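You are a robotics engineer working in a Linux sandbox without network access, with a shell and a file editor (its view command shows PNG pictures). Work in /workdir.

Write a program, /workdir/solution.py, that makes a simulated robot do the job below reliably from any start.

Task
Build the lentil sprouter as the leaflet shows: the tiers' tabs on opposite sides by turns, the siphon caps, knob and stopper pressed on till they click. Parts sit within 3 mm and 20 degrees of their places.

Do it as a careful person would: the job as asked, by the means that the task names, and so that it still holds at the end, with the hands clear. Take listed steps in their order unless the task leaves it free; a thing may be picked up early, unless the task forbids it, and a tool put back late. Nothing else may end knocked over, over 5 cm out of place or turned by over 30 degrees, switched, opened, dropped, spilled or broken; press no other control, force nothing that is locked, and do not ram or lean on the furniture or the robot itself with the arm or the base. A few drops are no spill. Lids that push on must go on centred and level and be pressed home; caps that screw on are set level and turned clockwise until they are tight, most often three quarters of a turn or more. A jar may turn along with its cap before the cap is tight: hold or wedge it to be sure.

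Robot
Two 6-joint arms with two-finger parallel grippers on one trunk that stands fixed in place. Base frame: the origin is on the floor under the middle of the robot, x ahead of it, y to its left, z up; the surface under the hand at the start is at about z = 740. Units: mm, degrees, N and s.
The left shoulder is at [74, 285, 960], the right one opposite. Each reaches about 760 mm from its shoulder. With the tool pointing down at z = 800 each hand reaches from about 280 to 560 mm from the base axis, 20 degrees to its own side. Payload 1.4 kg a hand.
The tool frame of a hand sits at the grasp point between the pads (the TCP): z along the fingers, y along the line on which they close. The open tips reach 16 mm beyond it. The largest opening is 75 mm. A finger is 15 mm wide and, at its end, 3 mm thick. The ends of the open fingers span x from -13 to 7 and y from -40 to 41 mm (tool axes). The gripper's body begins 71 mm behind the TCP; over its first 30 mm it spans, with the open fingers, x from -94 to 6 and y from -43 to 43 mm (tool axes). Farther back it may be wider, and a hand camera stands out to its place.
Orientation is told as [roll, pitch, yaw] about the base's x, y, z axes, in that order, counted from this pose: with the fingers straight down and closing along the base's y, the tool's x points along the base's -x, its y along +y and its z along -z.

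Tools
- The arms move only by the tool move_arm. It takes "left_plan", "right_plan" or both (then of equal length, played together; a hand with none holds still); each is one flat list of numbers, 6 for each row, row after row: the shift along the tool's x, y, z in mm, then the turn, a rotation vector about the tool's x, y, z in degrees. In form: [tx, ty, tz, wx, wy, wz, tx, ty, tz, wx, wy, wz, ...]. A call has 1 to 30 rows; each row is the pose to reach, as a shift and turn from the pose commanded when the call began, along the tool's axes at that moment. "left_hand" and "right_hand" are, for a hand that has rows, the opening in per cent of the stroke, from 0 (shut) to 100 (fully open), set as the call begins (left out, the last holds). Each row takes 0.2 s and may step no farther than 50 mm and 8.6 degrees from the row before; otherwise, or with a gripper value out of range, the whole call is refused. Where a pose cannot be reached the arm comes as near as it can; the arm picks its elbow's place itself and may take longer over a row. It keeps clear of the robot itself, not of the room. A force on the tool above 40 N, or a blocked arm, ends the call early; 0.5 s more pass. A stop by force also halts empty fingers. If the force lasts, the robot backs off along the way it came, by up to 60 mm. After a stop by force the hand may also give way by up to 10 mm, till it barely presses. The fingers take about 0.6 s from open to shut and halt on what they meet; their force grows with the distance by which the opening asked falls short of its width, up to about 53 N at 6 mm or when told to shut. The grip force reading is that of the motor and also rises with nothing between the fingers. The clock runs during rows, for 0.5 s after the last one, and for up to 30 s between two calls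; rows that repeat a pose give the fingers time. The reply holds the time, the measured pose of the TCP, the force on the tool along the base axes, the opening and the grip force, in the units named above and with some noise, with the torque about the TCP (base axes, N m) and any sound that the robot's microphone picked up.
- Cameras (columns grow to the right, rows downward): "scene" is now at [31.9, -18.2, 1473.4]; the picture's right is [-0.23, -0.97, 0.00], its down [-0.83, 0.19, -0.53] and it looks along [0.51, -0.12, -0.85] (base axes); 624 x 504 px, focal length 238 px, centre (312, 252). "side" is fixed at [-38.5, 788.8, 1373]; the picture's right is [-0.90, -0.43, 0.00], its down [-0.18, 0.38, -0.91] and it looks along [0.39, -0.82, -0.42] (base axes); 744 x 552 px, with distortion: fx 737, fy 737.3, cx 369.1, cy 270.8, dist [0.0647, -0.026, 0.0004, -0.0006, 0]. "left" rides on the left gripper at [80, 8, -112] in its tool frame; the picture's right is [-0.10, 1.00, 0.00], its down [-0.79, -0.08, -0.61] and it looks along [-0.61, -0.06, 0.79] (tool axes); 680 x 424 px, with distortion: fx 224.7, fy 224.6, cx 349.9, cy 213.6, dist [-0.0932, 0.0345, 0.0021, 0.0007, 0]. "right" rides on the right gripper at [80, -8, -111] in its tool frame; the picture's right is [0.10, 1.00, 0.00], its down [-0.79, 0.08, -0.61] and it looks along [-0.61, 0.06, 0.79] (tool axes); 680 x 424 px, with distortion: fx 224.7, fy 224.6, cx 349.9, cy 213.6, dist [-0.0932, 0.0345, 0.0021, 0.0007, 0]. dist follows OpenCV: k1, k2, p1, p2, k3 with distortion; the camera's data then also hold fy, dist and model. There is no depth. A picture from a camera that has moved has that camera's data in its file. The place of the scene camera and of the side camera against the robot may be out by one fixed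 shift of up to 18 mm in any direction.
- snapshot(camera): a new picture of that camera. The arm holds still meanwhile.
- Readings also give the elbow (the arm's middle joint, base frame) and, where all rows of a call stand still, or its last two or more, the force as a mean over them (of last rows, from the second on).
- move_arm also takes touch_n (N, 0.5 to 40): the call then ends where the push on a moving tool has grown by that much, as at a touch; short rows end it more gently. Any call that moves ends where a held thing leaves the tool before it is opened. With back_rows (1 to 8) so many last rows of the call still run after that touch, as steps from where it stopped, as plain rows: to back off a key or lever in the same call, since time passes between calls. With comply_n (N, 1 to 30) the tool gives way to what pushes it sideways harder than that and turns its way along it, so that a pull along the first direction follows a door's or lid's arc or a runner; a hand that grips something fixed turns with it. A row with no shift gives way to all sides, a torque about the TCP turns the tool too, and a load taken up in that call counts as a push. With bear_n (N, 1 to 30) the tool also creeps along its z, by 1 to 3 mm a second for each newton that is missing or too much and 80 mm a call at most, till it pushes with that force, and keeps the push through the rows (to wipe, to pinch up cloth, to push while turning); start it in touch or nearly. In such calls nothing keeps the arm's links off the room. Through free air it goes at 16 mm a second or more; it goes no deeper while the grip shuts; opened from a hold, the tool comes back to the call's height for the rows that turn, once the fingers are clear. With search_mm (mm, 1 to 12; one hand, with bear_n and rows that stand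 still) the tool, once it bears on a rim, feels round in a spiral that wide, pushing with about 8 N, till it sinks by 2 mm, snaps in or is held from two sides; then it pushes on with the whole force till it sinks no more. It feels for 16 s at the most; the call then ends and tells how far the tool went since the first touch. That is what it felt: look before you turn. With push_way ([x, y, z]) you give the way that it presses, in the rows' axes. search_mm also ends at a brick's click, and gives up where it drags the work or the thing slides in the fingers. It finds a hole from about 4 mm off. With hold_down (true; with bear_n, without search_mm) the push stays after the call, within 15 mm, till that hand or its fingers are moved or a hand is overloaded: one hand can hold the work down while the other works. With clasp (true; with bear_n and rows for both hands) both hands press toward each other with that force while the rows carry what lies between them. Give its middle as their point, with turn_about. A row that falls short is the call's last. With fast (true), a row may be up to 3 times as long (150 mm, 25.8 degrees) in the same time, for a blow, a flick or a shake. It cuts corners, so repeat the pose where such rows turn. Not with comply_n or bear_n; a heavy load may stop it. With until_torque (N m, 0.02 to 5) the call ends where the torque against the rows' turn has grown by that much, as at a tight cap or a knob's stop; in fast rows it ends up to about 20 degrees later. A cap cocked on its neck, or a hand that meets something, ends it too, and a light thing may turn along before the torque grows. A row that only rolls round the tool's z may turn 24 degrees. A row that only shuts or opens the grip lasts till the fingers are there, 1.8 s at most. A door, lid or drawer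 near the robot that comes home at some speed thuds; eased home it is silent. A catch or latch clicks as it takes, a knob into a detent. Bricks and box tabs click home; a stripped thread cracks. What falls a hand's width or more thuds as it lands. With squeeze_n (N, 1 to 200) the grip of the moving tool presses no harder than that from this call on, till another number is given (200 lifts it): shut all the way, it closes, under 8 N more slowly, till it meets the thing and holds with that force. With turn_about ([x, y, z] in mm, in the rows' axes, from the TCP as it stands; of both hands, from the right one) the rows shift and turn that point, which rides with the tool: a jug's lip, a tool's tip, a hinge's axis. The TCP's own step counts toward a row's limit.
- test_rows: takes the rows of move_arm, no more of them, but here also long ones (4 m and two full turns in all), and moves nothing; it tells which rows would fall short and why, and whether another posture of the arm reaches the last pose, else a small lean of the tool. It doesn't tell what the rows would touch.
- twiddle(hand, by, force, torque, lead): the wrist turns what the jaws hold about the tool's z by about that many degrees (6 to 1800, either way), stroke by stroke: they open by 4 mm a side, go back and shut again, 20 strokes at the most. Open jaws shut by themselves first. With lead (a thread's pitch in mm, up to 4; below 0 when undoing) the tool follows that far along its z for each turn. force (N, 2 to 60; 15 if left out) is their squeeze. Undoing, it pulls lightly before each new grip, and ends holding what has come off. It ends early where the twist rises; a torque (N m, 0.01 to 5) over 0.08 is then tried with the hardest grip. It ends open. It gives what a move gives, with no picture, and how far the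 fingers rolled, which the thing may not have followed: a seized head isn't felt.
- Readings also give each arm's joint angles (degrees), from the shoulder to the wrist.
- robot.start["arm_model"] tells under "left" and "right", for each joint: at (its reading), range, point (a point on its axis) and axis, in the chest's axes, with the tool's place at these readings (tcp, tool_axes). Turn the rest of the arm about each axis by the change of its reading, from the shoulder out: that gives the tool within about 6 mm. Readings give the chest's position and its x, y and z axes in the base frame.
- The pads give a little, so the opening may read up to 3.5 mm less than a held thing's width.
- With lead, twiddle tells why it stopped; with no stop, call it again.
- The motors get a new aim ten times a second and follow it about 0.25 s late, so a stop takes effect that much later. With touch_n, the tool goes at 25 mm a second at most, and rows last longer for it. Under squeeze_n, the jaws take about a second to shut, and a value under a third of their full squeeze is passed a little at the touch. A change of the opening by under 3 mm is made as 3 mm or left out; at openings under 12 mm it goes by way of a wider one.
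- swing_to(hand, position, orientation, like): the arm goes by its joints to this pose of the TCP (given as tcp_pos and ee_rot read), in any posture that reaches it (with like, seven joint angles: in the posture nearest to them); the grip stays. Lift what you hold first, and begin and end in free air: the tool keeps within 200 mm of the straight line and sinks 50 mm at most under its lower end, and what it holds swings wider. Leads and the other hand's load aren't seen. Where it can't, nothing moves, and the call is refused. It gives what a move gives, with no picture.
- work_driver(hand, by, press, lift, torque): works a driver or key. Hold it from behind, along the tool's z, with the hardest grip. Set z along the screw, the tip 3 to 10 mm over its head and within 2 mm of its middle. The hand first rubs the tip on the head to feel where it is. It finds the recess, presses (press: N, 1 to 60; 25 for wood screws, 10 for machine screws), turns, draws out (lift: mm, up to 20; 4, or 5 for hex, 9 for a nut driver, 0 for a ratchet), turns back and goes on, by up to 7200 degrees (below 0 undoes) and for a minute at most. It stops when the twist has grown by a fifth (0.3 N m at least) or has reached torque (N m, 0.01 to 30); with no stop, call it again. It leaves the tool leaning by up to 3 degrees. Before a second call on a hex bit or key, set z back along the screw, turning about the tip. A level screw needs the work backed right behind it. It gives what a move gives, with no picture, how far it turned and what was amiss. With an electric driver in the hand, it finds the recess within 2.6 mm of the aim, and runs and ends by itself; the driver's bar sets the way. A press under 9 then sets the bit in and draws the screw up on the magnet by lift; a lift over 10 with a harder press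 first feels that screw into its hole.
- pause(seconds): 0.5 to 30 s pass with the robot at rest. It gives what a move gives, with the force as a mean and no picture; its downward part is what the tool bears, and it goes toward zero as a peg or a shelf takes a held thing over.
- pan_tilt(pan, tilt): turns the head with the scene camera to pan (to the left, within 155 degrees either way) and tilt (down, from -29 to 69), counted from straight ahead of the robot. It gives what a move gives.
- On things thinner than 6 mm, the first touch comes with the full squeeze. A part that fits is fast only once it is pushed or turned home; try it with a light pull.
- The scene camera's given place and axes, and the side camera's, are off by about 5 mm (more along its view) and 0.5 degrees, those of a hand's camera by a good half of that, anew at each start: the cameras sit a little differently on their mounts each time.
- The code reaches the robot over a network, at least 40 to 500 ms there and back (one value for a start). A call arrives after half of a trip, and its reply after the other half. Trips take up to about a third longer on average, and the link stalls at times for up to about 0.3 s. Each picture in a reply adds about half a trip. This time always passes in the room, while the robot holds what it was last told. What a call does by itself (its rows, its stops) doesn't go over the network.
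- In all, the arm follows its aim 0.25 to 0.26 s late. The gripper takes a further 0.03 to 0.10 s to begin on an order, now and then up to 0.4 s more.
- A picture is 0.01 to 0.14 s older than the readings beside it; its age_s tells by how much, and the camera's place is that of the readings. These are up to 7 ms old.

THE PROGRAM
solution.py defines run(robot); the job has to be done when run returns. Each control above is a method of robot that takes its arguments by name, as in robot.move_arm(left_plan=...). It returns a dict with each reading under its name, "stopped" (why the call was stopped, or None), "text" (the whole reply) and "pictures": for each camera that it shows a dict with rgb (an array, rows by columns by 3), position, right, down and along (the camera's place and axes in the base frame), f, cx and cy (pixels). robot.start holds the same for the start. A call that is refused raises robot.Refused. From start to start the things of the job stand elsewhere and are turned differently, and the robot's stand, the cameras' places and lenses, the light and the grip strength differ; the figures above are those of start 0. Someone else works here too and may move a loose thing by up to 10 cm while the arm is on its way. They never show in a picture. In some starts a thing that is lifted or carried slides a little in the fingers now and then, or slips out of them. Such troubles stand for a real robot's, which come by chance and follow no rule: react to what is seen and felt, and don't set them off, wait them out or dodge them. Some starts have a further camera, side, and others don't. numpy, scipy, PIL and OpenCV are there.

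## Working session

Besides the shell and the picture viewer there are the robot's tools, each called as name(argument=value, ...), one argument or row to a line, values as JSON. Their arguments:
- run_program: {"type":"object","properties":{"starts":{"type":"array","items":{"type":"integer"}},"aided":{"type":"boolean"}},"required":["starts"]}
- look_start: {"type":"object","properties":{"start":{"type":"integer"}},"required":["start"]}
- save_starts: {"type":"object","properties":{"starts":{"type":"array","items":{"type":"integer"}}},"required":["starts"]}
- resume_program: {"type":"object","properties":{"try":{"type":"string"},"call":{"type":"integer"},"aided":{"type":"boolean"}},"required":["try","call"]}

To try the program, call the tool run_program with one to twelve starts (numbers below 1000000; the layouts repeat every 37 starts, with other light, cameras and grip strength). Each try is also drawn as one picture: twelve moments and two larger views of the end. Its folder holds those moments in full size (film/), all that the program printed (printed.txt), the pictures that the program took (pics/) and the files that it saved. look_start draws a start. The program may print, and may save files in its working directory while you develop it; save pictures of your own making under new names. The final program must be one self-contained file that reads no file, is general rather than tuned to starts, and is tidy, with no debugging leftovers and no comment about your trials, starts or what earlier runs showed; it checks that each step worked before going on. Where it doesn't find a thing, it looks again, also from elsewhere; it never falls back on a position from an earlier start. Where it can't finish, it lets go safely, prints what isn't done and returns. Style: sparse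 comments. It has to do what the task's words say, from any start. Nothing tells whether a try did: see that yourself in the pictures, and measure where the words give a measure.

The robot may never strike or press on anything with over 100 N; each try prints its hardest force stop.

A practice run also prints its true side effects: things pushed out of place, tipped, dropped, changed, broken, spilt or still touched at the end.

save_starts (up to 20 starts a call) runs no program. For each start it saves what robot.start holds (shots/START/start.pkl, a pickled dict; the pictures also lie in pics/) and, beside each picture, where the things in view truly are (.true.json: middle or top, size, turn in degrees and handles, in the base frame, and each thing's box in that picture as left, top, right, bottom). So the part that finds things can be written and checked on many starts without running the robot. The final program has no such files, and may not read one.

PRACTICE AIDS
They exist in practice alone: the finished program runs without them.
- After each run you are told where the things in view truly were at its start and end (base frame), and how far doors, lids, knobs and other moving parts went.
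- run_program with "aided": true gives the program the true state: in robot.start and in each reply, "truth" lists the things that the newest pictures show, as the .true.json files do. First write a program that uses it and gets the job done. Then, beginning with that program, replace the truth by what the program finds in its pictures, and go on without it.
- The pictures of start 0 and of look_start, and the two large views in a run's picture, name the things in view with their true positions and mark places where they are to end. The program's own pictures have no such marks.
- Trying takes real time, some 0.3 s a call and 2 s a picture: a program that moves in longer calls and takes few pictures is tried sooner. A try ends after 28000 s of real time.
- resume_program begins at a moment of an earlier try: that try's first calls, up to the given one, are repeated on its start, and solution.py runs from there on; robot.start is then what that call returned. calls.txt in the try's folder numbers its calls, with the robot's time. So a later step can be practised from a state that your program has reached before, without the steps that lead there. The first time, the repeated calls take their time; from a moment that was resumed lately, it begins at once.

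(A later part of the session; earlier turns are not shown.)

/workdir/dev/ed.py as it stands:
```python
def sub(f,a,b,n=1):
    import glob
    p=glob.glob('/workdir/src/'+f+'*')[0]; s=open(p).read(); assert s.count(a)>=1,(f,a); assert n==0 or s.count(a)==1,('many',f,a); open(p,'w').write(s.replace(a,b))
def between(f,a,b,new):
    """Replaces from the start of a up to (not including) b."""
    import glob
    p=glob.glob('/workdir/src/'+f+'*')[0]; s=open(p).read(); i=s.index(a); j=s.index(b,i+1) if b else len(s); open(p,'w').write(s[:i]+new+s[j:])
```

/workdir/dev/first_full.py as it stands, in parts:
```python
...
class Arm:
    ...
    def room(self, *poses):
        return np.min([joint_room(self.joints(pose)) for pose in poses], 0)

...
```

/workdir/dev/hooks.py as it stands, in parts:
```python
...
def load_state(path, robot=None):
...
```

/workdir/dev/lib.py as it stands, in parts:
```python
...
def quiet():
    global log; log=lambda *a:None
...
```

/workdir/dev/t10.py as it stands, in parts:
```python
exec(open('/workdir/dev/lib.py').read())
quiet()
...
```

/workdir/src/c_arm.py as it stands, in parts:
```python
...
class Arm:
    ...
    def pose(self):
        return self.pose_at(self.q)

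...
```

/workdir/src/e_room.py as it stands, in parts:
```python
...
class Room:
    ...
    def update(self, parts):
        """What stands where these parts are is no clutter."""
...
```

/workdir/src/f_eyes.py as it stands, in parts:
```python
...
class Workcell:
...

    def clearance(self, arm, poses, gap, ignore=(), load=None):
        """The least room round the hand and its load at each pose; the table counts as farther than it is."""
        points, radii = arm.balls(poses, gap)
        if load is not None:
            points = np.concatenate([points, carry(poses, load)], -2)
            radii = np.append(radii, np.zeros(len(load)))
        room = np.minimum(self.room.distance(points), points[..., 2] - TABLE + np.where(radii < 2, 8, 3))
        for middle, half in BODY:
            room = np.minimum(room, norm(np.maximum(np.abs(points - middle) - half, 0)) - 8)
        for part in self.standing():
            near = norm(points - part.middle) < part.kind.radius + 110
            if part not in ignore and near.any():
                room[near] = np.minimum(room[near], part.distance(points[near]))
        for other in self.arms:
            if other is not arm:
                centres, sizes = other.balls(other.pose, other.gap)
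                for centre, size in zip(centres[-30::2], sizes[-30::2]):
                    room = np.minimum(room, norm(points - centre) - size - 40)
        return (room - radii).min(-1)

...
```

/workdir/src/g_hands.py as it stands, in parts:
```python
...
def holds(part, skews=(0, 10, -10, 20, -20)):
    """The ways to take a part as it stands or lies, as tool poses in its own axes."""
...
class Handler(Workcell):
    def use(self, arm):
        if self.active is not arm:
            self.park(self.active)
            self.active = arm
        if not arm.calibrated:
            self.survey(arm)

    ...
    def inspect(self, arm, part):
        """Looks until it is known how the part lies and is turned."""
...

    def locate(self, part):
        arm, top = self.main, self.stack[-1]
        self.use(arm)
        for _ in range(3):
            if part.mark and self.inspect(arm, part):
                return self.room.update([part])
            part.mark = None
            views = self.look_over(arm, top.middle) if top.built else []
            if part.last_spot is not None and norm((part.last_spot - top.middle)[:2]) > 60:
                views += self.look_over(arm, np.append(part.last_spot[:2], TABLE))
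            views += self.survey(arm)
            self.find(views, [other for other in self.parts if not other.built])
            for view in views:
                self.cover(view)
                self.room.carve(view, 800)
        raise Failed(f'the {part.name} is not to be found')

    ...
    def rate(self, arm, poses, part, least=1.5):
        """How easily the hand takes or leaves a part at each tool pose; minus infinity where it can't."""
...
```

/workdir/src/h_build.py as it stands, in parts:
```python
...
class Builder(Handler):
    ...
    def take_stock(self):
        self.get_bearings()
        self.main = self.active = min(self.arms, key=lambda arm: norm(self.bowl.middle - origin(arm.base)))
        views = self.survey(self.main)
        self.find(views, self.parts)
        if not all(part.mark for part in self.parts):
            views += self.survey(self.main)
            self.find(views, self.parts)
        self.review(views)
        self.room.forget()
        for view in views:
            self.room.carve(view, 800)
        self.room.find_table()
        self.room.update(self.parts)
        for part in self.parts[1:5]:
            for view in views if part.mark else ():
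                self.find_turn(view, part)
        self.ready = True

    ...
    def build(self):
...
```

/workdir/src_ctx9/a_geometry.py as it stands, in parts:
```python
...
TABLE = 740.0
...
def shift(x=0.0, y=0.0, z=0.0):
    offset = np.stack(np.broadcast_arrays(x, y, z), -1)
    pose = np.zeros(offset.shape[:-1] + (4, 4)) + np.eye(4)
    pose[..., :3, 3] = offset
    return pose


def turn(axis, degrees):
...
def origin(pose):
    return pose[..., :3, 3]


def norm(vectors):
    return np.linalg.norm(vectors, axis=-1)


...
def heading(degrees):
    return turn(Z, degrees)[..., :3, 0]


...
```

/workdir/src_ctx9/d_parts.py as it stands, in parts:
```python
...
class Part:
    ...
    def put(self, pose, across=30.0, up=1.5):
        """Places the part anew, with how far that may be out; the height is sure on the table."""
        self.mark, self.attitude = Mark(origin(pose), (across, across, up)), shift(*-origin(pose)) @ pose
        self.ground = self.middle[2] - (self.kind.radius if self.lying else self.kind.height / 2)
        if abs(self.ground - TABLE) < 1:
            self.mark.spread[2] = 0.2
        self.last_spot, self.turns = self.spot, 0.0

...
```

```bash
cd /workdir/dev; f=/workdir/runs/047_start113/out.txt; n=$(grep "DONE pressing a cap into the yellow" $f | awk '{print $1}'); grep -E "orange|TROUB" $f | awk -v n=$n '$1>=n && $1<n+150' | cut -c1-170 | head -40; echo; grep -E "bowl sites|straighten|nested|make room" -A0 /workdir/runs/047_start109/out.txt | cut -c1-200
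```

```text
258  469.9     sight orange tier  d 356 shown 1.00 q 0.97 [ 1.48 -1.64  2.76]
258  469.9     turn orange tier d 363 strength 0.00 hole 0.00 tab 0.00 rival 0.00 yaw -27.0 -> -27.0 r 24.0
261  472.9     sight orange tier  d 354 shown 1.00 q 0.97 [0.38 1.37 1.11]
261  472.9     turn orange tier d 365 strength 0.02 hole 0.02 tab 0.00 rival -0.00 yaw -27.0 -> -27.0 r 24.0
264  476.6     sight orange tier  d 354 shown 1.00 q 0.96 [ 1.47 -0.51  2.28]
264  476.6     turn orange tier d 357 strength 0.02 hole 0.01 tab 0.00 rival 0.00 yaw -25.5 -> -25.5 r 24.0
267  480.2     sight orange tier  d 356 shown 1.00 q 0.97 [1.14 1.15 1.89]
267  480.2     turn orange tier d 332 strength 0.00 hole 0.01 tab 0.00 rival 0.00 yaw -159.0 -> -159.0 r 24.0
303  533.2   find orange tier 0.85 0.08 [724.28  70.94 740.  ]
306  540.0     sight orange tier  d 357 shown 1.00 q 0.96 [-2.56  0.23  1.07]
306  540.0     turn orange tier d 370 strength 0.03 hole 0.03 tab 0.00 rival 0.02 yaw 7.5 -> 7.5 r 24.0
309  542.9     sight orange tier  d 354 shown 1.00 q 0.97 [ 1.05 -2.11  0.99]
309  542.9     turn orange tier d 366 strength 0.04 hole 0.03 tab 0.00 rival 0.04 yaw -21.0 -> -21.0 r 24.0
312  546.7     sight orange tier  d 356 shown 1.00 q 0.96 [ 1.46 -1.76  2.14]
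312  546.7     turn orange tier d 360 strength 0.04 hole 0.01 tab 0.00 rival 0.01 yaw -22.5 -> -22.5 r 24.0
315  550.3     sight orange tier  d 355 shown 1.00 q 0.97 [-1.17 -0.2   1.25]
315  550.3     turn orange tier d 366 strength 0.03 hole 0.01 tab 0.00 rival -0.00 yaw -24.0 -> -24.0 r 24.0
349  600.9   find orange tier 0.83 0.09 [724.28  70.94 740.  ]
352  608.4     sight orange tier  d 355 shown 1.00 q 0.97 [-1.42 -0.71  2.32]
352  608.4     turn orange tier d 368 strength 0.02 hole 0.02 tab 0.00 rival 0.01 yaw 9.0 -> 9.0 r 24.0
355  611.3     sight orange tier  d 357 shown 1.00 q 0.96 [-1.12 -0.88  1.03]
355  611.3     turn orange tier d 370 strength 0.02 hole 0.02 tab 0.00 rival -0.00 yaw -12.0 -> -12.0 r 24.0
358  615.2     sight orange tier  d 355 shown 1.00 q 0.96 [ 0.28 -1.03  2.49]
358  615.2     turn orange tier d 361 strength 0.01 hole 0.01 tab 0.00 rival 0.00 yaw -16.5 -> -16.5 r 24.0
361  618.8     sight orange tier  d 356 shown 1.00 q 0.97 [-1.61  0.98  0.52]
361  618.8     turn orange tier d 368 strength 0.01 hole 0.00 tab 0.00 rival 0.00 yaw -16.5 -> -16.5 r 24.0
396  675.5   find orange tier 0.87 0.10 [724.28  70.94 740.  ]
396  675.5 TROUBLE the orange tier is not to be found 
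399  684.1     sight orange tier  d 356 shown 1.00 q 0.97 [-0.46 -0.    0.84]
399  684.1     turn orange tier d 372 strength 0.04 hole 0.04 tab 0.00 rival 0.02 yaw 31.5 -> 31.5 r 24.0
402  687.4     sight orange tier  d 354 shown 1.00 q 0.96 [-0.15 -0.33  0.7 ]
402  687.4     turn orange tier d 369 strength 0.03 hole -0.00 tab 0.00 rival 0.01 yaw 31.5 -> 31.5 r 24.0

 26   52.5 bowl sites [[ 498. -258.  740.]
--
 76  118.8 straighten [-1.38  0.65 -0.  ] [-0.18  0.08  0.29]
--
 81  124.9 nested [-0.51 -0.71 -0.88] tilt [-0.41  0.81] q 0.99 yaw -60.2 of -90.0
--
102  146.9 straighten [-2.26  0.93 -0.  ] [ 0.19 -0.5   0.91]
--
107  153.8 nested [-0.95 -0.6  -0.5 ] tilt [-0.14  1.35] q 0.93 yaw -93.5 of -90.0
--
179  263.1 straighten [ 0.16 -2.39 -0.  ] [-0.09  0.31 -0.5 ]
--
204  298.2 straighten [-2.45  0.67 -0.  ] [-0.03  0.36 -0.6 ]
--
209  303.9 nested [-1.86  0.57  0.8 ] tilt [-0.78  0.67] q 0.94 yaw 89.0 of 86.4
--
267  402.8 straighten [-0.03 -0.38 -0.  ] [0.03 0.38 0.  ]
--
334  479.8 straighten [-0.25  2.16 -0.  ] [-0.22  0.53  0.79]
--
341  487.3 nested [ 4.77 -5.1   2.49] tilt [-0.08 -0.4 ] q 0.79 yaw -67.4 of -91.3
--
362  509.6 straighten [-4.21  3.16 -0.  ] [0.54 0.3  0.29]
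--
367  516.0 nested [ 1.66 -0.56  0.02] tilt [-0.52  0.59] q 0.91 yaw -95.2 of -91.3
--
397  558.3 straighten [-4.88  1.82 -0.  ] [ 0.35 -0.51  0.68]
--
424  595.5 straighten [-2.32  4.91 -0.  ] [-0.32 -0.11  0.32]
--
429  602.2 nested [-0.06 -0.52  0.14] tilt [-0.16  0.18] q 1.00 yaw -94.5 of -95.0
--
463  645.2 straighten [-1.65  3.15 -0.  ] [ 0.85 -0.38  0.34]
--
501  692.6 straighten [-2.77  4.81 -0.  ] [0.93 0.18 0.2 ]
```

```bash
cd /workdir/dev; grep -A8 "bowl sites" /workdir/runs/047_start109/out.txt | cut -c1-160; cat > e6.py <<'E'
from ed import *
between('g_','    def locate(self, part):','            part.mark = None\n',"""    def examine(self, part):
        \"\"\"Inspects a part with the main arm or, failing that, with the other one if that is nearer.\"\"\"
        self.use(self.main)
        if part.mark and self.inspect(self.main, part):
            return True
        if not part.mark or self.nearest(part) is self.main:
            return False
        self.use(self.nearest(part))
        seen = part.mark and self.inspect(self.active, part)
        self.use(self.main)
        return seen

    def locate(self, part):
        arm, top = self.main, self.stack[-1]
        for _ in range(3):
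            if self.examine(part):
                return self.room.update([part])
""")
sub('f_',"""    def clearance(self, arm, poses""","""    def nearest(self, part):
        return min(self.arms, key=lambda arm: norm(part.middle - origin(arm.base)))

    def clearance(self, arm, poses""")
sub('h_',"min(self.arms, key=lambda arm: norm(self.bowl.middle - origin(arm.base)))","self.nearest(self.bowl)")
E
python e6.py; cat > t11.py <<'E'
exec(open('/workdir/dev/lib.py').read())
quiet()
c=load_state(glob.glob('/workdir/runs/047_start113/state*done6.pkl')[0])
c.room.heights[:]=0; c.room.build(c.room.heights)
p=c.tiers[2]
for o in c.parts:
    if o is not p: o.mark=None
arm=c.main
for d in (640,660,680,700,720,740,760):
    p.put(shift(*(origin(arm.base)[:2]+d*heading(10)[:2]),TABLE)@turn(Z,7)); p.turn_known=True
    r=c.rate(arm,p.pose@holds(p),p); print(d,np.isfinite(r).sum(),r.max())
p.mark=None;p=c.caps[1]
for d in (640,660,680,700,720,740,760):
    p.put(shift(*(origin(arm.base)[:2]+d*heading(10)[:2]),TABLE)@turn(Z,7))
    r=c.rate(arm,p.pose@holds(p),p); print(d,np.isfinite(r).sum(),r.max())
E
python t11.py; ls x*.py; cat x8.py 2>/dev/null | head -30; ls /workdir/runs/047_start113/*.pkl; grep -n "DONE" /workdir/runs/047_start113/out.txt
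```

```text
 26   52.5 bowl sites [[ 498. -258.  740.]
 [ 552. -240.  740.]
 [ 606. -240.  740.]] [  -1.26 -223.14   49.38]
 26   52.5 DONE placing the bowl
 26   52.5 travel right [ 655.34 -363.94  843.54] [-5.28 64.   40.27 44.4  90.55 -0.31] cost 181 lack 0 of 27
 28   61.3   play right 9 {} -> [ 656.91 -364.88  841.98] err [-0.61 -0.77  2.17 -0.19 -0.37  0.25] F [-3.3  0.2  0.2] gap 75.0 None None []
 29   61.3     sight bowl         d 243 shown 0.57
 29   61.3     sight green tier   d 202 shown 0.95 q 0.77 [-0.09 -1.36 -0.25]
 29   61.3   look right 1 wobble [ 0.47  0.13 -0.08 -0.01  0.07  0.04] miss [-0.04 -0.05  0.08]
640 79 215.00770665803984
660 53 215.00770665803984
680 31 215.00770665803984
700 13 215.00770665803984
720 0 -inf
740 0 -inf
760 0 -inf
640 39 215.00770665803984
660 25 215.00770665803984
680 16 215.00770665803984
700 7 188.56783042332083
720 0 -inf
740 0 -inf
760 0 -inf
x1.py
x10.py
x11.py
x12.py
x2.py
x3.py
x4.py
x5.py
x6.py
x7.py
x8.py
x9.py
class B2(Builder):
    relayed = False
    def choose(self, arm, part, targets, costs):
        victim = self.tiers[1] if self.main.name == 'right' else self.caps[0]
        if part.kind is victim.kind and (part is victim or part.kind is CAP) and arm is self.main and not self.relayed:
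            return -np.inf, None
        if arm is not self.main: self.relayed = True
        return super().choose(arm, part, targets, costs)
    def to_do(self):
        left = super().to_do()
        return left if len(left) > (6 if self.main and self.main.name == 'right' else 7) else {}
def main(robot):
    B2(robot).build()
def run(robot): dev_run(robot, main)
/workdir/runs/047_start113/calls.pkl
/workdir/runs/047_start113/state_023_done1.pkl
/workdir/runs/047_start113/state_050_done2.pkl
/workdir/runs/047_start113/state_093_over_green.pkl
/workdir/runs/047_start113/state_105_done3.pkl
/workdir/runs/047_start113/state_152_over_cap.pkl
/workdir/runs/047_start113/state_162_done4.pkl
/workdir/runs/047_start113/state_183_over_yellow.pkl
/workdir/runs/047_start113/state_195_done5.pkl
/workdir/runs/047_start113/state_240_over_cap.pkl
/workdir/runs/047_start113/state_255_done6.pkl
203: 23   36.2 DONE finding the parts
248: 50   95.7 DONE placing the bowl
372:105  190.1 DONE stacking the green tier
498:162  297.6 DONE pressing a cap into the green tier
554:195  354.8 DONE stacking the yellow tier
686:255  464.3 DONE pressing a cap into the yellow tier
```

```bash
cd /workdir/dev && ls; cat e6.py; cat x7.py; cat x12.py; cat hooks.py; cat mk.py
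```

```text
a.png
a1.py
a2.py
a3.py
a4.py
a5.py
all.txt
b.png
ba-0.9.pkl
ba.py
ba0.9.pkl
ba0.pkl
base0.py
cam.py
cen.py
crop.py
e1.py
e10.py
e11.py
e12.py
e13.py
e14.py
e15.py
e16.py
e17.py
e2.py
e3.py
e4.py
e41.py
e42.py
e43.py
e44.py
e45.py
e46.py
e47.py
e48.py
e5.py
e6.py
e7.py
e8.py
e9.py
ed.py
f1.py
f2.py
first_full.py
fit0.py
fr.pkl
g1.py
g2.py
g3.py
g4.py
h1.py
hm.py
hooks.py
k1.py
k10.pkl
k2.py
k3.pkl
k3.py
k5.pkl
kin.py
lay.py
lf.png
lg.sh
lib.py
ll.py
mk.py
p1.py
p2.py
pl.py
res.py
rs.sh
s1.py
sheet.py
sheet0.png
sheet12.png
sheet24.png
sheet36.png
side.png
t1.py
t10.py
t11.py
t2.py
t3.py
t4.py
t40.py
t41.py
t42.py
t43.py
t44.py
t45.py
t46.py
t47.py
t48.py
t49.py
t5.py
t50.py
t51.py
t6.py
t7.py
t8.py
t9.py
tb.py
tb2.py
tl.py
tmp.png
tmp_bowl.png
truth.py
unused.py
v.sh
v1.py
x1.py
x10.py
x11.py
x12.py
x2.py
x3.py
x4.py
x5.py
x6.py
x7.py
x8.py
x9.py
from ed import *
between('g_','    def locate(self, part):','            part.mark = None\n',"""    def examine(self, part):
        \"\"\"Inspects a part with the main arm or, failing that, with the other one if that is nearer.\"\"\"
        self.use(self.main)
        if part.mark and self.inspect(self.main, part):
            return True
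        if not part.mark or self.nearest(part) is self.main:
            return False
        self.use(self.nearest(part))
        seen = part.mark and self.inspect(self.active, part)
        self.use(self.main)
        return seen

    def locate(self, part):
        arm, top = self.main, self.stack[-1]
        for _ in range(3):
            if self.examine(part):
                return self.room.update([part])
""")
sub('f_',"""    def clearance(self, arm, poses""","""    def nearest(self, part):
        return min(self.arms, key=lambda arm: norm(part.middle - origin(arm.base)))

    def clearance(self, arm, poses""")
sub('h_',"min(self.arms, key=lambda arm: norm(self.bowl.middle - origin(arm.base)))","self.nearest(self.bowl)")
def main(robot):
    Builder(robot).build()
def run(robot): dev_run(robot, main)
def main(robot):
    c = load_state('/workdir/runs/029_start8/state_255_done7.pkl', robot)
    
    c.build()
def run(robot): dev_run(robot, main)


# dev hooks
import pickle, sys, time, traceback
np.set_printoptions(precision=2, suppress=True, linewidth=220)
_LOG = [None]; _T = [0.0, 0]
def log(*a):
    print('%3d %6.1f' % (_T[1], _T[0]), *a, file=_LOG[0], flush=True)
class Spy:
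    def __init__(s, robot):
        s.r = robot; s.start = robot.start; s.Refused = robot.Refused; s.calls = []; s.truth = robot.start.get('truth')
        _LOG[0] = open('out.txt', 'w')
    def __getattr__(s, name):
        def call(**kw):
            r = getattr(s.r, name)(**kw); _T[1] += 1; _T[0] = r.get('time_s', _T[0])
            if r.get('truth') is not None: s.truth = r['truth']
            s.calls.append((name, kw, {k: (v if k != 'pictures' else {c: {a: b for a, b in p.items() if a != 'rgb'} for c, p in v.items()}) for k, v in r.items()}))
            return r
        return call
    def save(s):
        pickle.dump(({k: v for k, v in s.start.items() if k != 'pictures'}, s.calls), open('calls.pkl', 'wb'))
def save_state(cell, tag):
    robot = cell.robot; cell.robot = None; seen = [p.seen for p in cell.parts]; field = cell.room.field; cell.room.field = None
    for a in cell.arms: a.robot = None
    for p in cell.parts: p.seen = None
    class P(pickle.Pickler):
        def persistent_id(s, o): return o.__name__ if isinstance(o, type) and o.__name__ in globals() and globals()[o.__name__] is o and o.__module__ == Part.__module__ else next((k for k in ('BOWL','TIER','LID','CAP','KNOB','STOPPER') if globals()[k] is o), None)
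    with open('state_%03d_%s.pkl' % (_T[1], tag), 'wb') as f: P(f).dump(cell)
    cell.robot = robot; cell.room.field = field
    for a in cell.arms: a.robot = robot
    for p, s in zip(cell.parts, seen): p.seen = s
def load_state(path, robot=None):
    class U(pickle.Unpickler):
        def persistent_load(s, k): return globals()[k]
    cell = U(open(path, "rb")).load(); cell.robot = robot; cell.room.__dict__.setdefault("end", getattr(cell.room, "ends", [0])[0]); cell.room.build(cell.room.heights)
    for p in cell.parts: p.__dict__.setdefault("tumbled", False); p.__dict__.setdefault("turns", 0.0)
    cell.troubles = 0; cell.__dict__.setdefault("span", (70, 570)); cell.__dict__.setdefault("random", np.random.default_rng(0)); cell.__dict__.setdefault("ready", True)
    _T[1] = int(path.split('state_')[1][:3])
    for a in cell.arms:
        a.robot = robot; a.clicked = False
        if robot and a.name + '_tcp_pos' in robot.start: a.note(robot.start)
    return cell
def dev_run(robot, main):
    spy = Spy(robot); t = time.process_time()
    try: main(spy)
    except Exception: print(traceback.format_exc()[-900:]); log(traceback.format_exc())
    spy.save(); print('calls', _T[1], 'time', _T[0], 'cpu', round(time.process_time() - t))
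def tr(cell, *names):
    for t in cell.robot.truth or []:
        if any(all(w in t['name'] for w in n.split()) for n in names) and not ('lid' in names and 'knob' in t['name'] and 'knob' not in names): log('TRUTH', t['name'], np.array(t['centre']) - ('tier' in t['name']) * 10 * heading(t['yaw']), 'yaw', t['yaw'], 'tilt', t['tilt'], t['foot_top_z'])
def side(cell, *names):
    if cell.robot.truth is None: return
    cell.robot.snapshot(camera='side' if 'side' in cell.robot.start['pictures'] else 'scene'); tr(cell, *names)
# mk.py main.py | final : builds ../solution.py
import glob,sys,re
src=''.join(open(f).read() for f in sorted(glob.glob('/workdir/src/[a-y]_*.py')))
if sys.argv[1]=='final':
    src=''.join(l for l in src.splitlines(True) if not l.rstrip().endswith('# dev'))+'\n\ndef run(robot):\n    Builder(robot).build()\n'
else:
    src+=open('/workdir/dev/hooks.py').read()+open(sys.argv[1]).read()
compile(src,'solution.py','exec')
open('/workdir/solution.py','w').write(src)
```

```bash
cd /workdir/src && wc -l * && cat h_build.py
```

```text
   138 a_geometry.py
   220 b_vision.py
   313 c_arm.py
   162 d_parts.py
    97 e_room.py
   480 f_eyes.py
   322 g_hands.py
   290 h_build.py
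  2022 total


# ---------------------------------------------------------------- the job

TRIES = 6
# Push fits: where the foot of the part enters (x, z on what takes it), and how far it then sinks.
FITS = {CAP: (24.0, 29.5, 19.5), KNOB: (0.0, 24.0, 14.0), STOPPER: (35.0, 20.5, 9.0)}


class Builder(Handler):
    def __init__(self, robot):
        super().__init__(robot)
        self.ready, self.troubles, self.doubts = False, 0, []

    def take_stock(self):
        self.get_bearings()
        self.main = self.active = self.nearest(self.bowl)
        views = self.survey(self.main)
        self.find(views, self.parts)
        if not all(part.mark for part in self.parts):
            views += self.survey(self.main)
            self.find(views, self.parts)
        self.review(views)
        self.room.forget()
        for view in views:
            self.room.carve(view, 800)
        self.room.find_table()
        self.room.update(self.parts)
        for part in self.parts[1:5]:
            for view in views if part.mark else ():
                self.find_turn(view, part)
        self.ready = True

    def prospects(self, spot):
        """How well each loose part could be taken in its turn, with the stack growing at spot."""
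        merits = {}
        for part, height in zip(self.parts[1:], (50, 86, 122, 158, 158, 158, 158, 182, 200)):
            self.parts[0] = Part('stack', Kind(66, height, [(66, 0)], (0, 0, 0)), None)
            self.parts[0].put(shift(*spot))
            if part.mark and not part.built:
                merits[part] = np.clip(self.rate(self.main, part.pose @ holds(part), part).max(), 0, 190)
        self.parts[0] = self.bowl
        return merits

    def make_room(self):
        """Moves away the parts that the stack would shut in as it grows."""
        for part, merit in self.prospects(self.bowl.spot).items():
            if merit < 130 and part.mark and self.rate(self.main, part.pose @ holds(part), part).max() > merit + 30:
                log('make room', part.name, merit)  # dev
                self.locate(part)
                self.rearrange(part)

    def place_bowl(self):
        """Brings the bowl nearer if it stands where the arm is too stretched for fine work."""
        arm, bowl = self.main, self.bowl
        self.locate(bowl)

        def strain(spot):
            return 1.5 * max(norm((spot - origin(arm.base))[:2]) - 460, 0)

        def worth(spot):
            return sum(self.prospects(spot).values()) - strain(spot)

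        if strain(bowl.spot) > 100:
            spots = self.sites(bowl)[:, :3]
            gains = np.array([worth(spot) for spot in spots]) - worth(bowl.spot)
            log('bowl sites', spots, gains)  # dev
            if (gains > 60).any():
                targets, costs = shift(*spots[gains > 60].T) @ bowl.attitude, -gains[gains > 60]
                merit, hold = self.choose(arm, bowl, targets, costs)
                if np.isfinite(merit):
                    self.take(arm, bowl, hold)
                    self.set_down(arm, self.aim(arm, targets, costs))
                    self.locate(bowl)
        bowl.built = True

    def hover(self, seats, costs, back=0.0):
        """Holds the load over the best of the seats on the stack's top part, and sees that this is still there."""
        arm, top = self.main, self.stack[-1]
        for _ in range(3):
            before = shift(*top.mark.point)
            seat = self.aim(arm, before @ seats, costs)
            tool = seat @ inverse(arm.grip)
            above = lifted(shift(*-back * heading(bearing(tool[:3, 0]))) @ tool, RISE)
            self.travel(arm, above, then=tool)
            view = self.look(arm)
            if top.seen is not view:
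                if not self.inspect(arm, top):
                    raise Failed(f'the {top.name} is not in sight')
                if norm(top.mark.point - origin(before)) < 3:
                    self.travel(arm, above, then=tool)
                    view = self.look(arm)
            if norm(top.mark.point - origin(before)) < 8:
                self.measure_load(arm, view)
                return shift(*top.mark.point) @ inverse(before) @ seat, view
        raise Failed('the stack does not stay in its place')

    def find_way_in(self, entry, sink, play):
        """Pokes about entry, always where the opening is likeliest to be, until the held part sinks in."""
        arm = self.main
        arm.clicked = False
        big, pokes = arm.held.kind.big, np.zeros((0, 3))
        offsets = np.column_stack(grid(np.arange(-7, 7.1, 0.5), np.arange(-7, 7.1, 0.5), [0]))
        chance = np.exp(-norm(offsets) / 1.2)
        covers = norm(offsets[:, None] - offsets) < play
        for attempt in range(12):
            goal = shift(*offsets[np.argmax(covers @ chance)]) @ entry @ inverse(arm.grip)
            for height in (13, 8, 4):
                if height < arm.pose[2, 3] - goal[2, 3] + 4:
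                    arm.go(lifted(goal, height), 6)
            arm.lower(lifted(goal, -sink - 3), 4, 2)
            reached = origin(arm.pose @ arm.grip - entry)
            if -4 < reached[2] < -0.8 and not big:
                arm.lower(lifted(arm.pose, -sink - 3), 10, 2)
                reached = origin(arm.pose @ arm.grip - entry)
            log('poke', offsets[np.argmax(covers @ chance)], reached)  # dev
            pokes = np.vstack([pokes, reached])
            # The shallowest poke tells how high the rim truly is.
            inside = pokes[:, 2] < (min(attempt / 2 - 2.5, -1) if big else np.clip(pokes[:, 2].max(), 0, 6) - 5)
            if inside[-1] or arm.clicked:
                return
            chance = np.exp(-norm(offsets) / 1.2)
            for poke, went_in in zip(pokes, inside):
                chance *= np.where(norm((offsets - poke)[:, :2]) < play, 5 if went_in else 0.15, 1)
            arm.go(lifted(arm.pose, max(9 - reached[2], 5)))
        raise Failed(f'the {arm.held.name} does not go in')

    def straighten(self, middle):
        """Nested parts have play: slides the top one, whose middle this is, toward the bowl's axis."""
        arm = self.main
        way = (self.bowl.mark.point - middle) * [1, 1, 0]
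        goal = shift(*way * min(1, 3 / (norm(way) + 1e-9))) @ arm.pose
        for _ in range(3):
            if norm(origin(arm.pose - goal)[:2]) > 0.7:
                arm.go(goal)
        log('straighten', way, origin(arm.pose - goal))  # dev

    def is_nested(self, part, seat):
        if norm(part.mark.point - origin(seat)) > 10:
            return False
        self.cover(part.seen, part)
        fit = fit_part(part.seen, part, part.pose, (3, 3, 3, 3, 3))
        miss = origin(fit.motion @ part.pose - seat)
        log('nested', miss, 'tilt', fit.tilt, 'q %.2f' % fit.quality, 'yaw %.1f of %.1f' % (part.yaw, bearing(seat[:3, 0]))); side(self, part.name, self.stack[-1].name, 'bowl')  # dev
        highest = miss[2] + part.kind.radius * norm((fit.motion @ part.pose)[:2, 2])
        return highest < 3.6 and norm(miss) < 4.5 and abs(wrap(part.yaw - bearing(seat[:3, 0]))) < 7

    def stack_on(self, part):
        arm, beneath = self.main, self.stack[-1]
        yaw = self.room.depth - 90 if beneath is self.bowl else beneath.yaw + (0 if part is self.lid else 180)
        place = shift(z=beneath.kind.height - NEST) @ turn(Z, yaw)
        # Where the wrist can't turn far enough, the part is set on at another turn and taken again.
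        seats, costs = place @ turn(Z, TURNS), np.where(TURNS == 0, 0, 100 + np.abs(TURNS))
        if not self.troubles:
            self.make_room()
        for _ in range(7):
            self.locate(part)
            if self.is_nested(part, shift(*beneath.mark.point) @ place):
                part.built = True
                return self.stack.append(part)
            if self.fetch(part, seats, costs):
                seat, _ = self.hover(seats, costs)
                save_state(self, 'over_' + part.name.split()[0])  # dev
                self.find_way_in(lifted(seat, NEST), NEST, 2.0)
                # A part that is let go comes to rest about a millimetre farther from the wrist.
                middle, wrist = origin(arm.pose @ arm.grip), origin(arm.pose @ shift(z=-120))
                self.straighten(middle + heading(bearing(middle - wrist)))
                seat[:2, 3] = self.let_go(arm)[:2, 3]
                part.put(seat, 3, 0.5)
                arm.rise(RISE)
        raise Failed(f'the {part.name} does not sit right')

    def press_on(self, part):
        base = self.stack[-1]
        x, z, sink = FITS[part.kind]
        for _ in range(7):
            self.locate(part)
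            if part.upright and not part.on_table and norm((part.mark.point - origin(base.pose @ shift(x)))[:2]) < 4.5:
                if not any(self.press_top(part) for _ in range(3)):
                    self.doubts.append(f'the {part.name} was pressed hard, but no click was heard')
                part.built = True
            elif self.fetch(part, base.attitude @ shift(x, 0, z - sink) @ turn(Z, TURNS), 0 * TURNS):
                self.push_in(part)
            if part.built:
                side(self, part.name, base.name)  # dev
                return
        raise Failed(f'the {part.name} does not click on')

    def push_in(self, part):
        arm, base = self.main, self.stack[-1]
        x, z, sink = FITS[part.kind]
        seat, view = self.hover(base.attitude @ shift(x, 0, z - sink) @ turn(Z, TURNS), 0 * TURNS, 8)
        hole = self.find_turn(view, base) if part.kind is CAP else None
        entry = lifted(seat, sink)
        log('entry', None if hole is None else hole - origin(base.pose @ shift(x, 0, z)))  # dev
        entry[:3, 3] = origin(base.pose @ shift(x, 0, z)) if hole is None else hole
        self.entry = entry; save_state(self, 'over_' + part.name.split()[-1])  # dev
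        self.find_way_in(entry, sink, 1.5)
        if not arm.clicked:
            arm.push(30, sink)
        log('pushed', arm.clicked, origin(arm.pose @ arm.grip - entry))  # dev
        part.built = arm.clicked
        if part.built:
            self.straighten(base.mark.point + origin(arm.pose @ arm.grip - entry))
        slid = (self.let_go(arm) - entry)[:3, 3] * [1, 1, 0]
        base.put(base.pose, 2, 0.4)
        part.put(shift(*slid - [0, 0, sink]) @ entry, 3, 3)
        arm.rise(RISE)

    def press_top(self, part):
        """Presses a part home with the shut fingertips; tells whether it clicked."""
        arm, top = self.main, origin(part.pose @ shift(z=part.kind.height))
        yaw, lean = grid(TURNS, np.arange(0, 51, 5))
        # A leaning finger touches with its front corner.
        poses = tool_pose(top, yaw, lean) @ shift(-1 - 5.5 * ramp(lean, 0, 5), 0, -TIP)
        room = self.clearance(arm, lifted(poses, -3), 0, [part])
        merit = 15 * np.minimum(room, 8) + 20 * np.minimum(arm.reach(poses, lifted(poses, RISE)), 5) - lean
        goal = poses[np.argmax(merit - self.bad_luck(poses))]
        self.travel(arm, lifted(goal, RISE), 0, then=goal)
        self.look(arm)
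        arm.go(lifted(goal, 20))
        arm.clicked = False
        arm.lower(lifted(goal, -12), 4, 2)
        arm.push(34, FITS[part.kind][2])
        log('pressed top', arm.clicked, origin(arm.pose - goal))  # dev
        arm.go(lifted(arm.pose, 30), 8)
        return arm.clicked

    def add_cap(self):
        """Takes first a cap that has gone astray, lest it be built in, or else the one nearest the growing stack."""
        def leisure(cap):
            return norm(cap.spot - self.bowl.spot) - 40 * cap.lying - 1000 * (not cap.on_table) if cap.mark else -np.inf

        self.press_on(min((cap for cap in self.caps if not cap.built), key=leisure))

    def free_hand(self):
        """Backs off from what the hand was doing, and puts down what it holds."""
        arm = self.active
        if not arm.held and arm.gap < 30:
            arm.set_gap(30)
        if self.clearance(arm, arm.pose, arm.gap) < 25 or arm.pose[2, 3] < TABLE + 90:
            arm.rise(RISE)
        if arm.held:
            upright = (arm.pose @ arm.grip)[2, 2] > 0.9
            self.set_down(arm, self.aim(arm, *self.table_targets(arm.held, upright)))

    def withdraw(self):
        self.free_hand()
        self.park(self.active)

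    def attempt(self, step):
        """Tries a step, and counts how often in a row something has gone wrong."""
        try:
            if self.troubles:
                self.free_hand()
            step()
            self.troubles = 0
        except (Failed, ValueError, cv2.error) as trouble:
            print(f'Trouble: {trouble}.')
            log('TROUBLE', trouble, '' if isinstance(trouble, Failed) else traceback.format_exc()); side(self, *[p.name for p in self.parts if not p.mark], 'xx')  # dev
            self.troubles += 1
            if self.last_goal is not None:
                self.bad_goals.append(self.last_goal)
        return not self.troubles

    def to_do(self):
        """The steps that are left, in the leaflet's order."""
        steps = [('finding the parts', self.take_stock, self.ready),
                 ('placing the bowl', self.place_bowl, self.bowl.built)]
        caps = sum(cap.built for cap in self.caps)
        for count, tier in enumerate(self.tiers):
            steps += [(f'stacking the {tier.name}', partial(self.stack_on, tier), tier.built),
                      (f'pressing a cap into the {tier.name}', self.add_cap, caps > count)]
        steps += [('putting the lid on', partial(self.stack_on, self.lid), self.lid.built)]
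        steps += [(f'pressing the {part.name} on', partial(self.press_on, part), part.built)
                  for part in (self.knob, self.stopper)]
        return {name: step for name, step, done in steps if not done}

    def build(self):
        for _ in range(40):
            if not self.to_do() or self.troubles >= TRIES:
                break
            name = next(iter(self.to_do()))  # dev
            self.attempt(next(iter(self.to_do().values())))
            if not self.troubles: log('DONE', name); save_state(self, 'done%d' % (11 - len(self.to_do())))  # dev
        if not any(self.attempt(self.withdraw) for _ in range(TRIES)):
            print('The hand could not be drawn back.')
        for doubt in self.doubts:
            print(f'Not sure: {doubt}.')
        print(f"Not done: {', '.join(self.to_do())}." if self.to_do() else 'The sprouter is built.')
```

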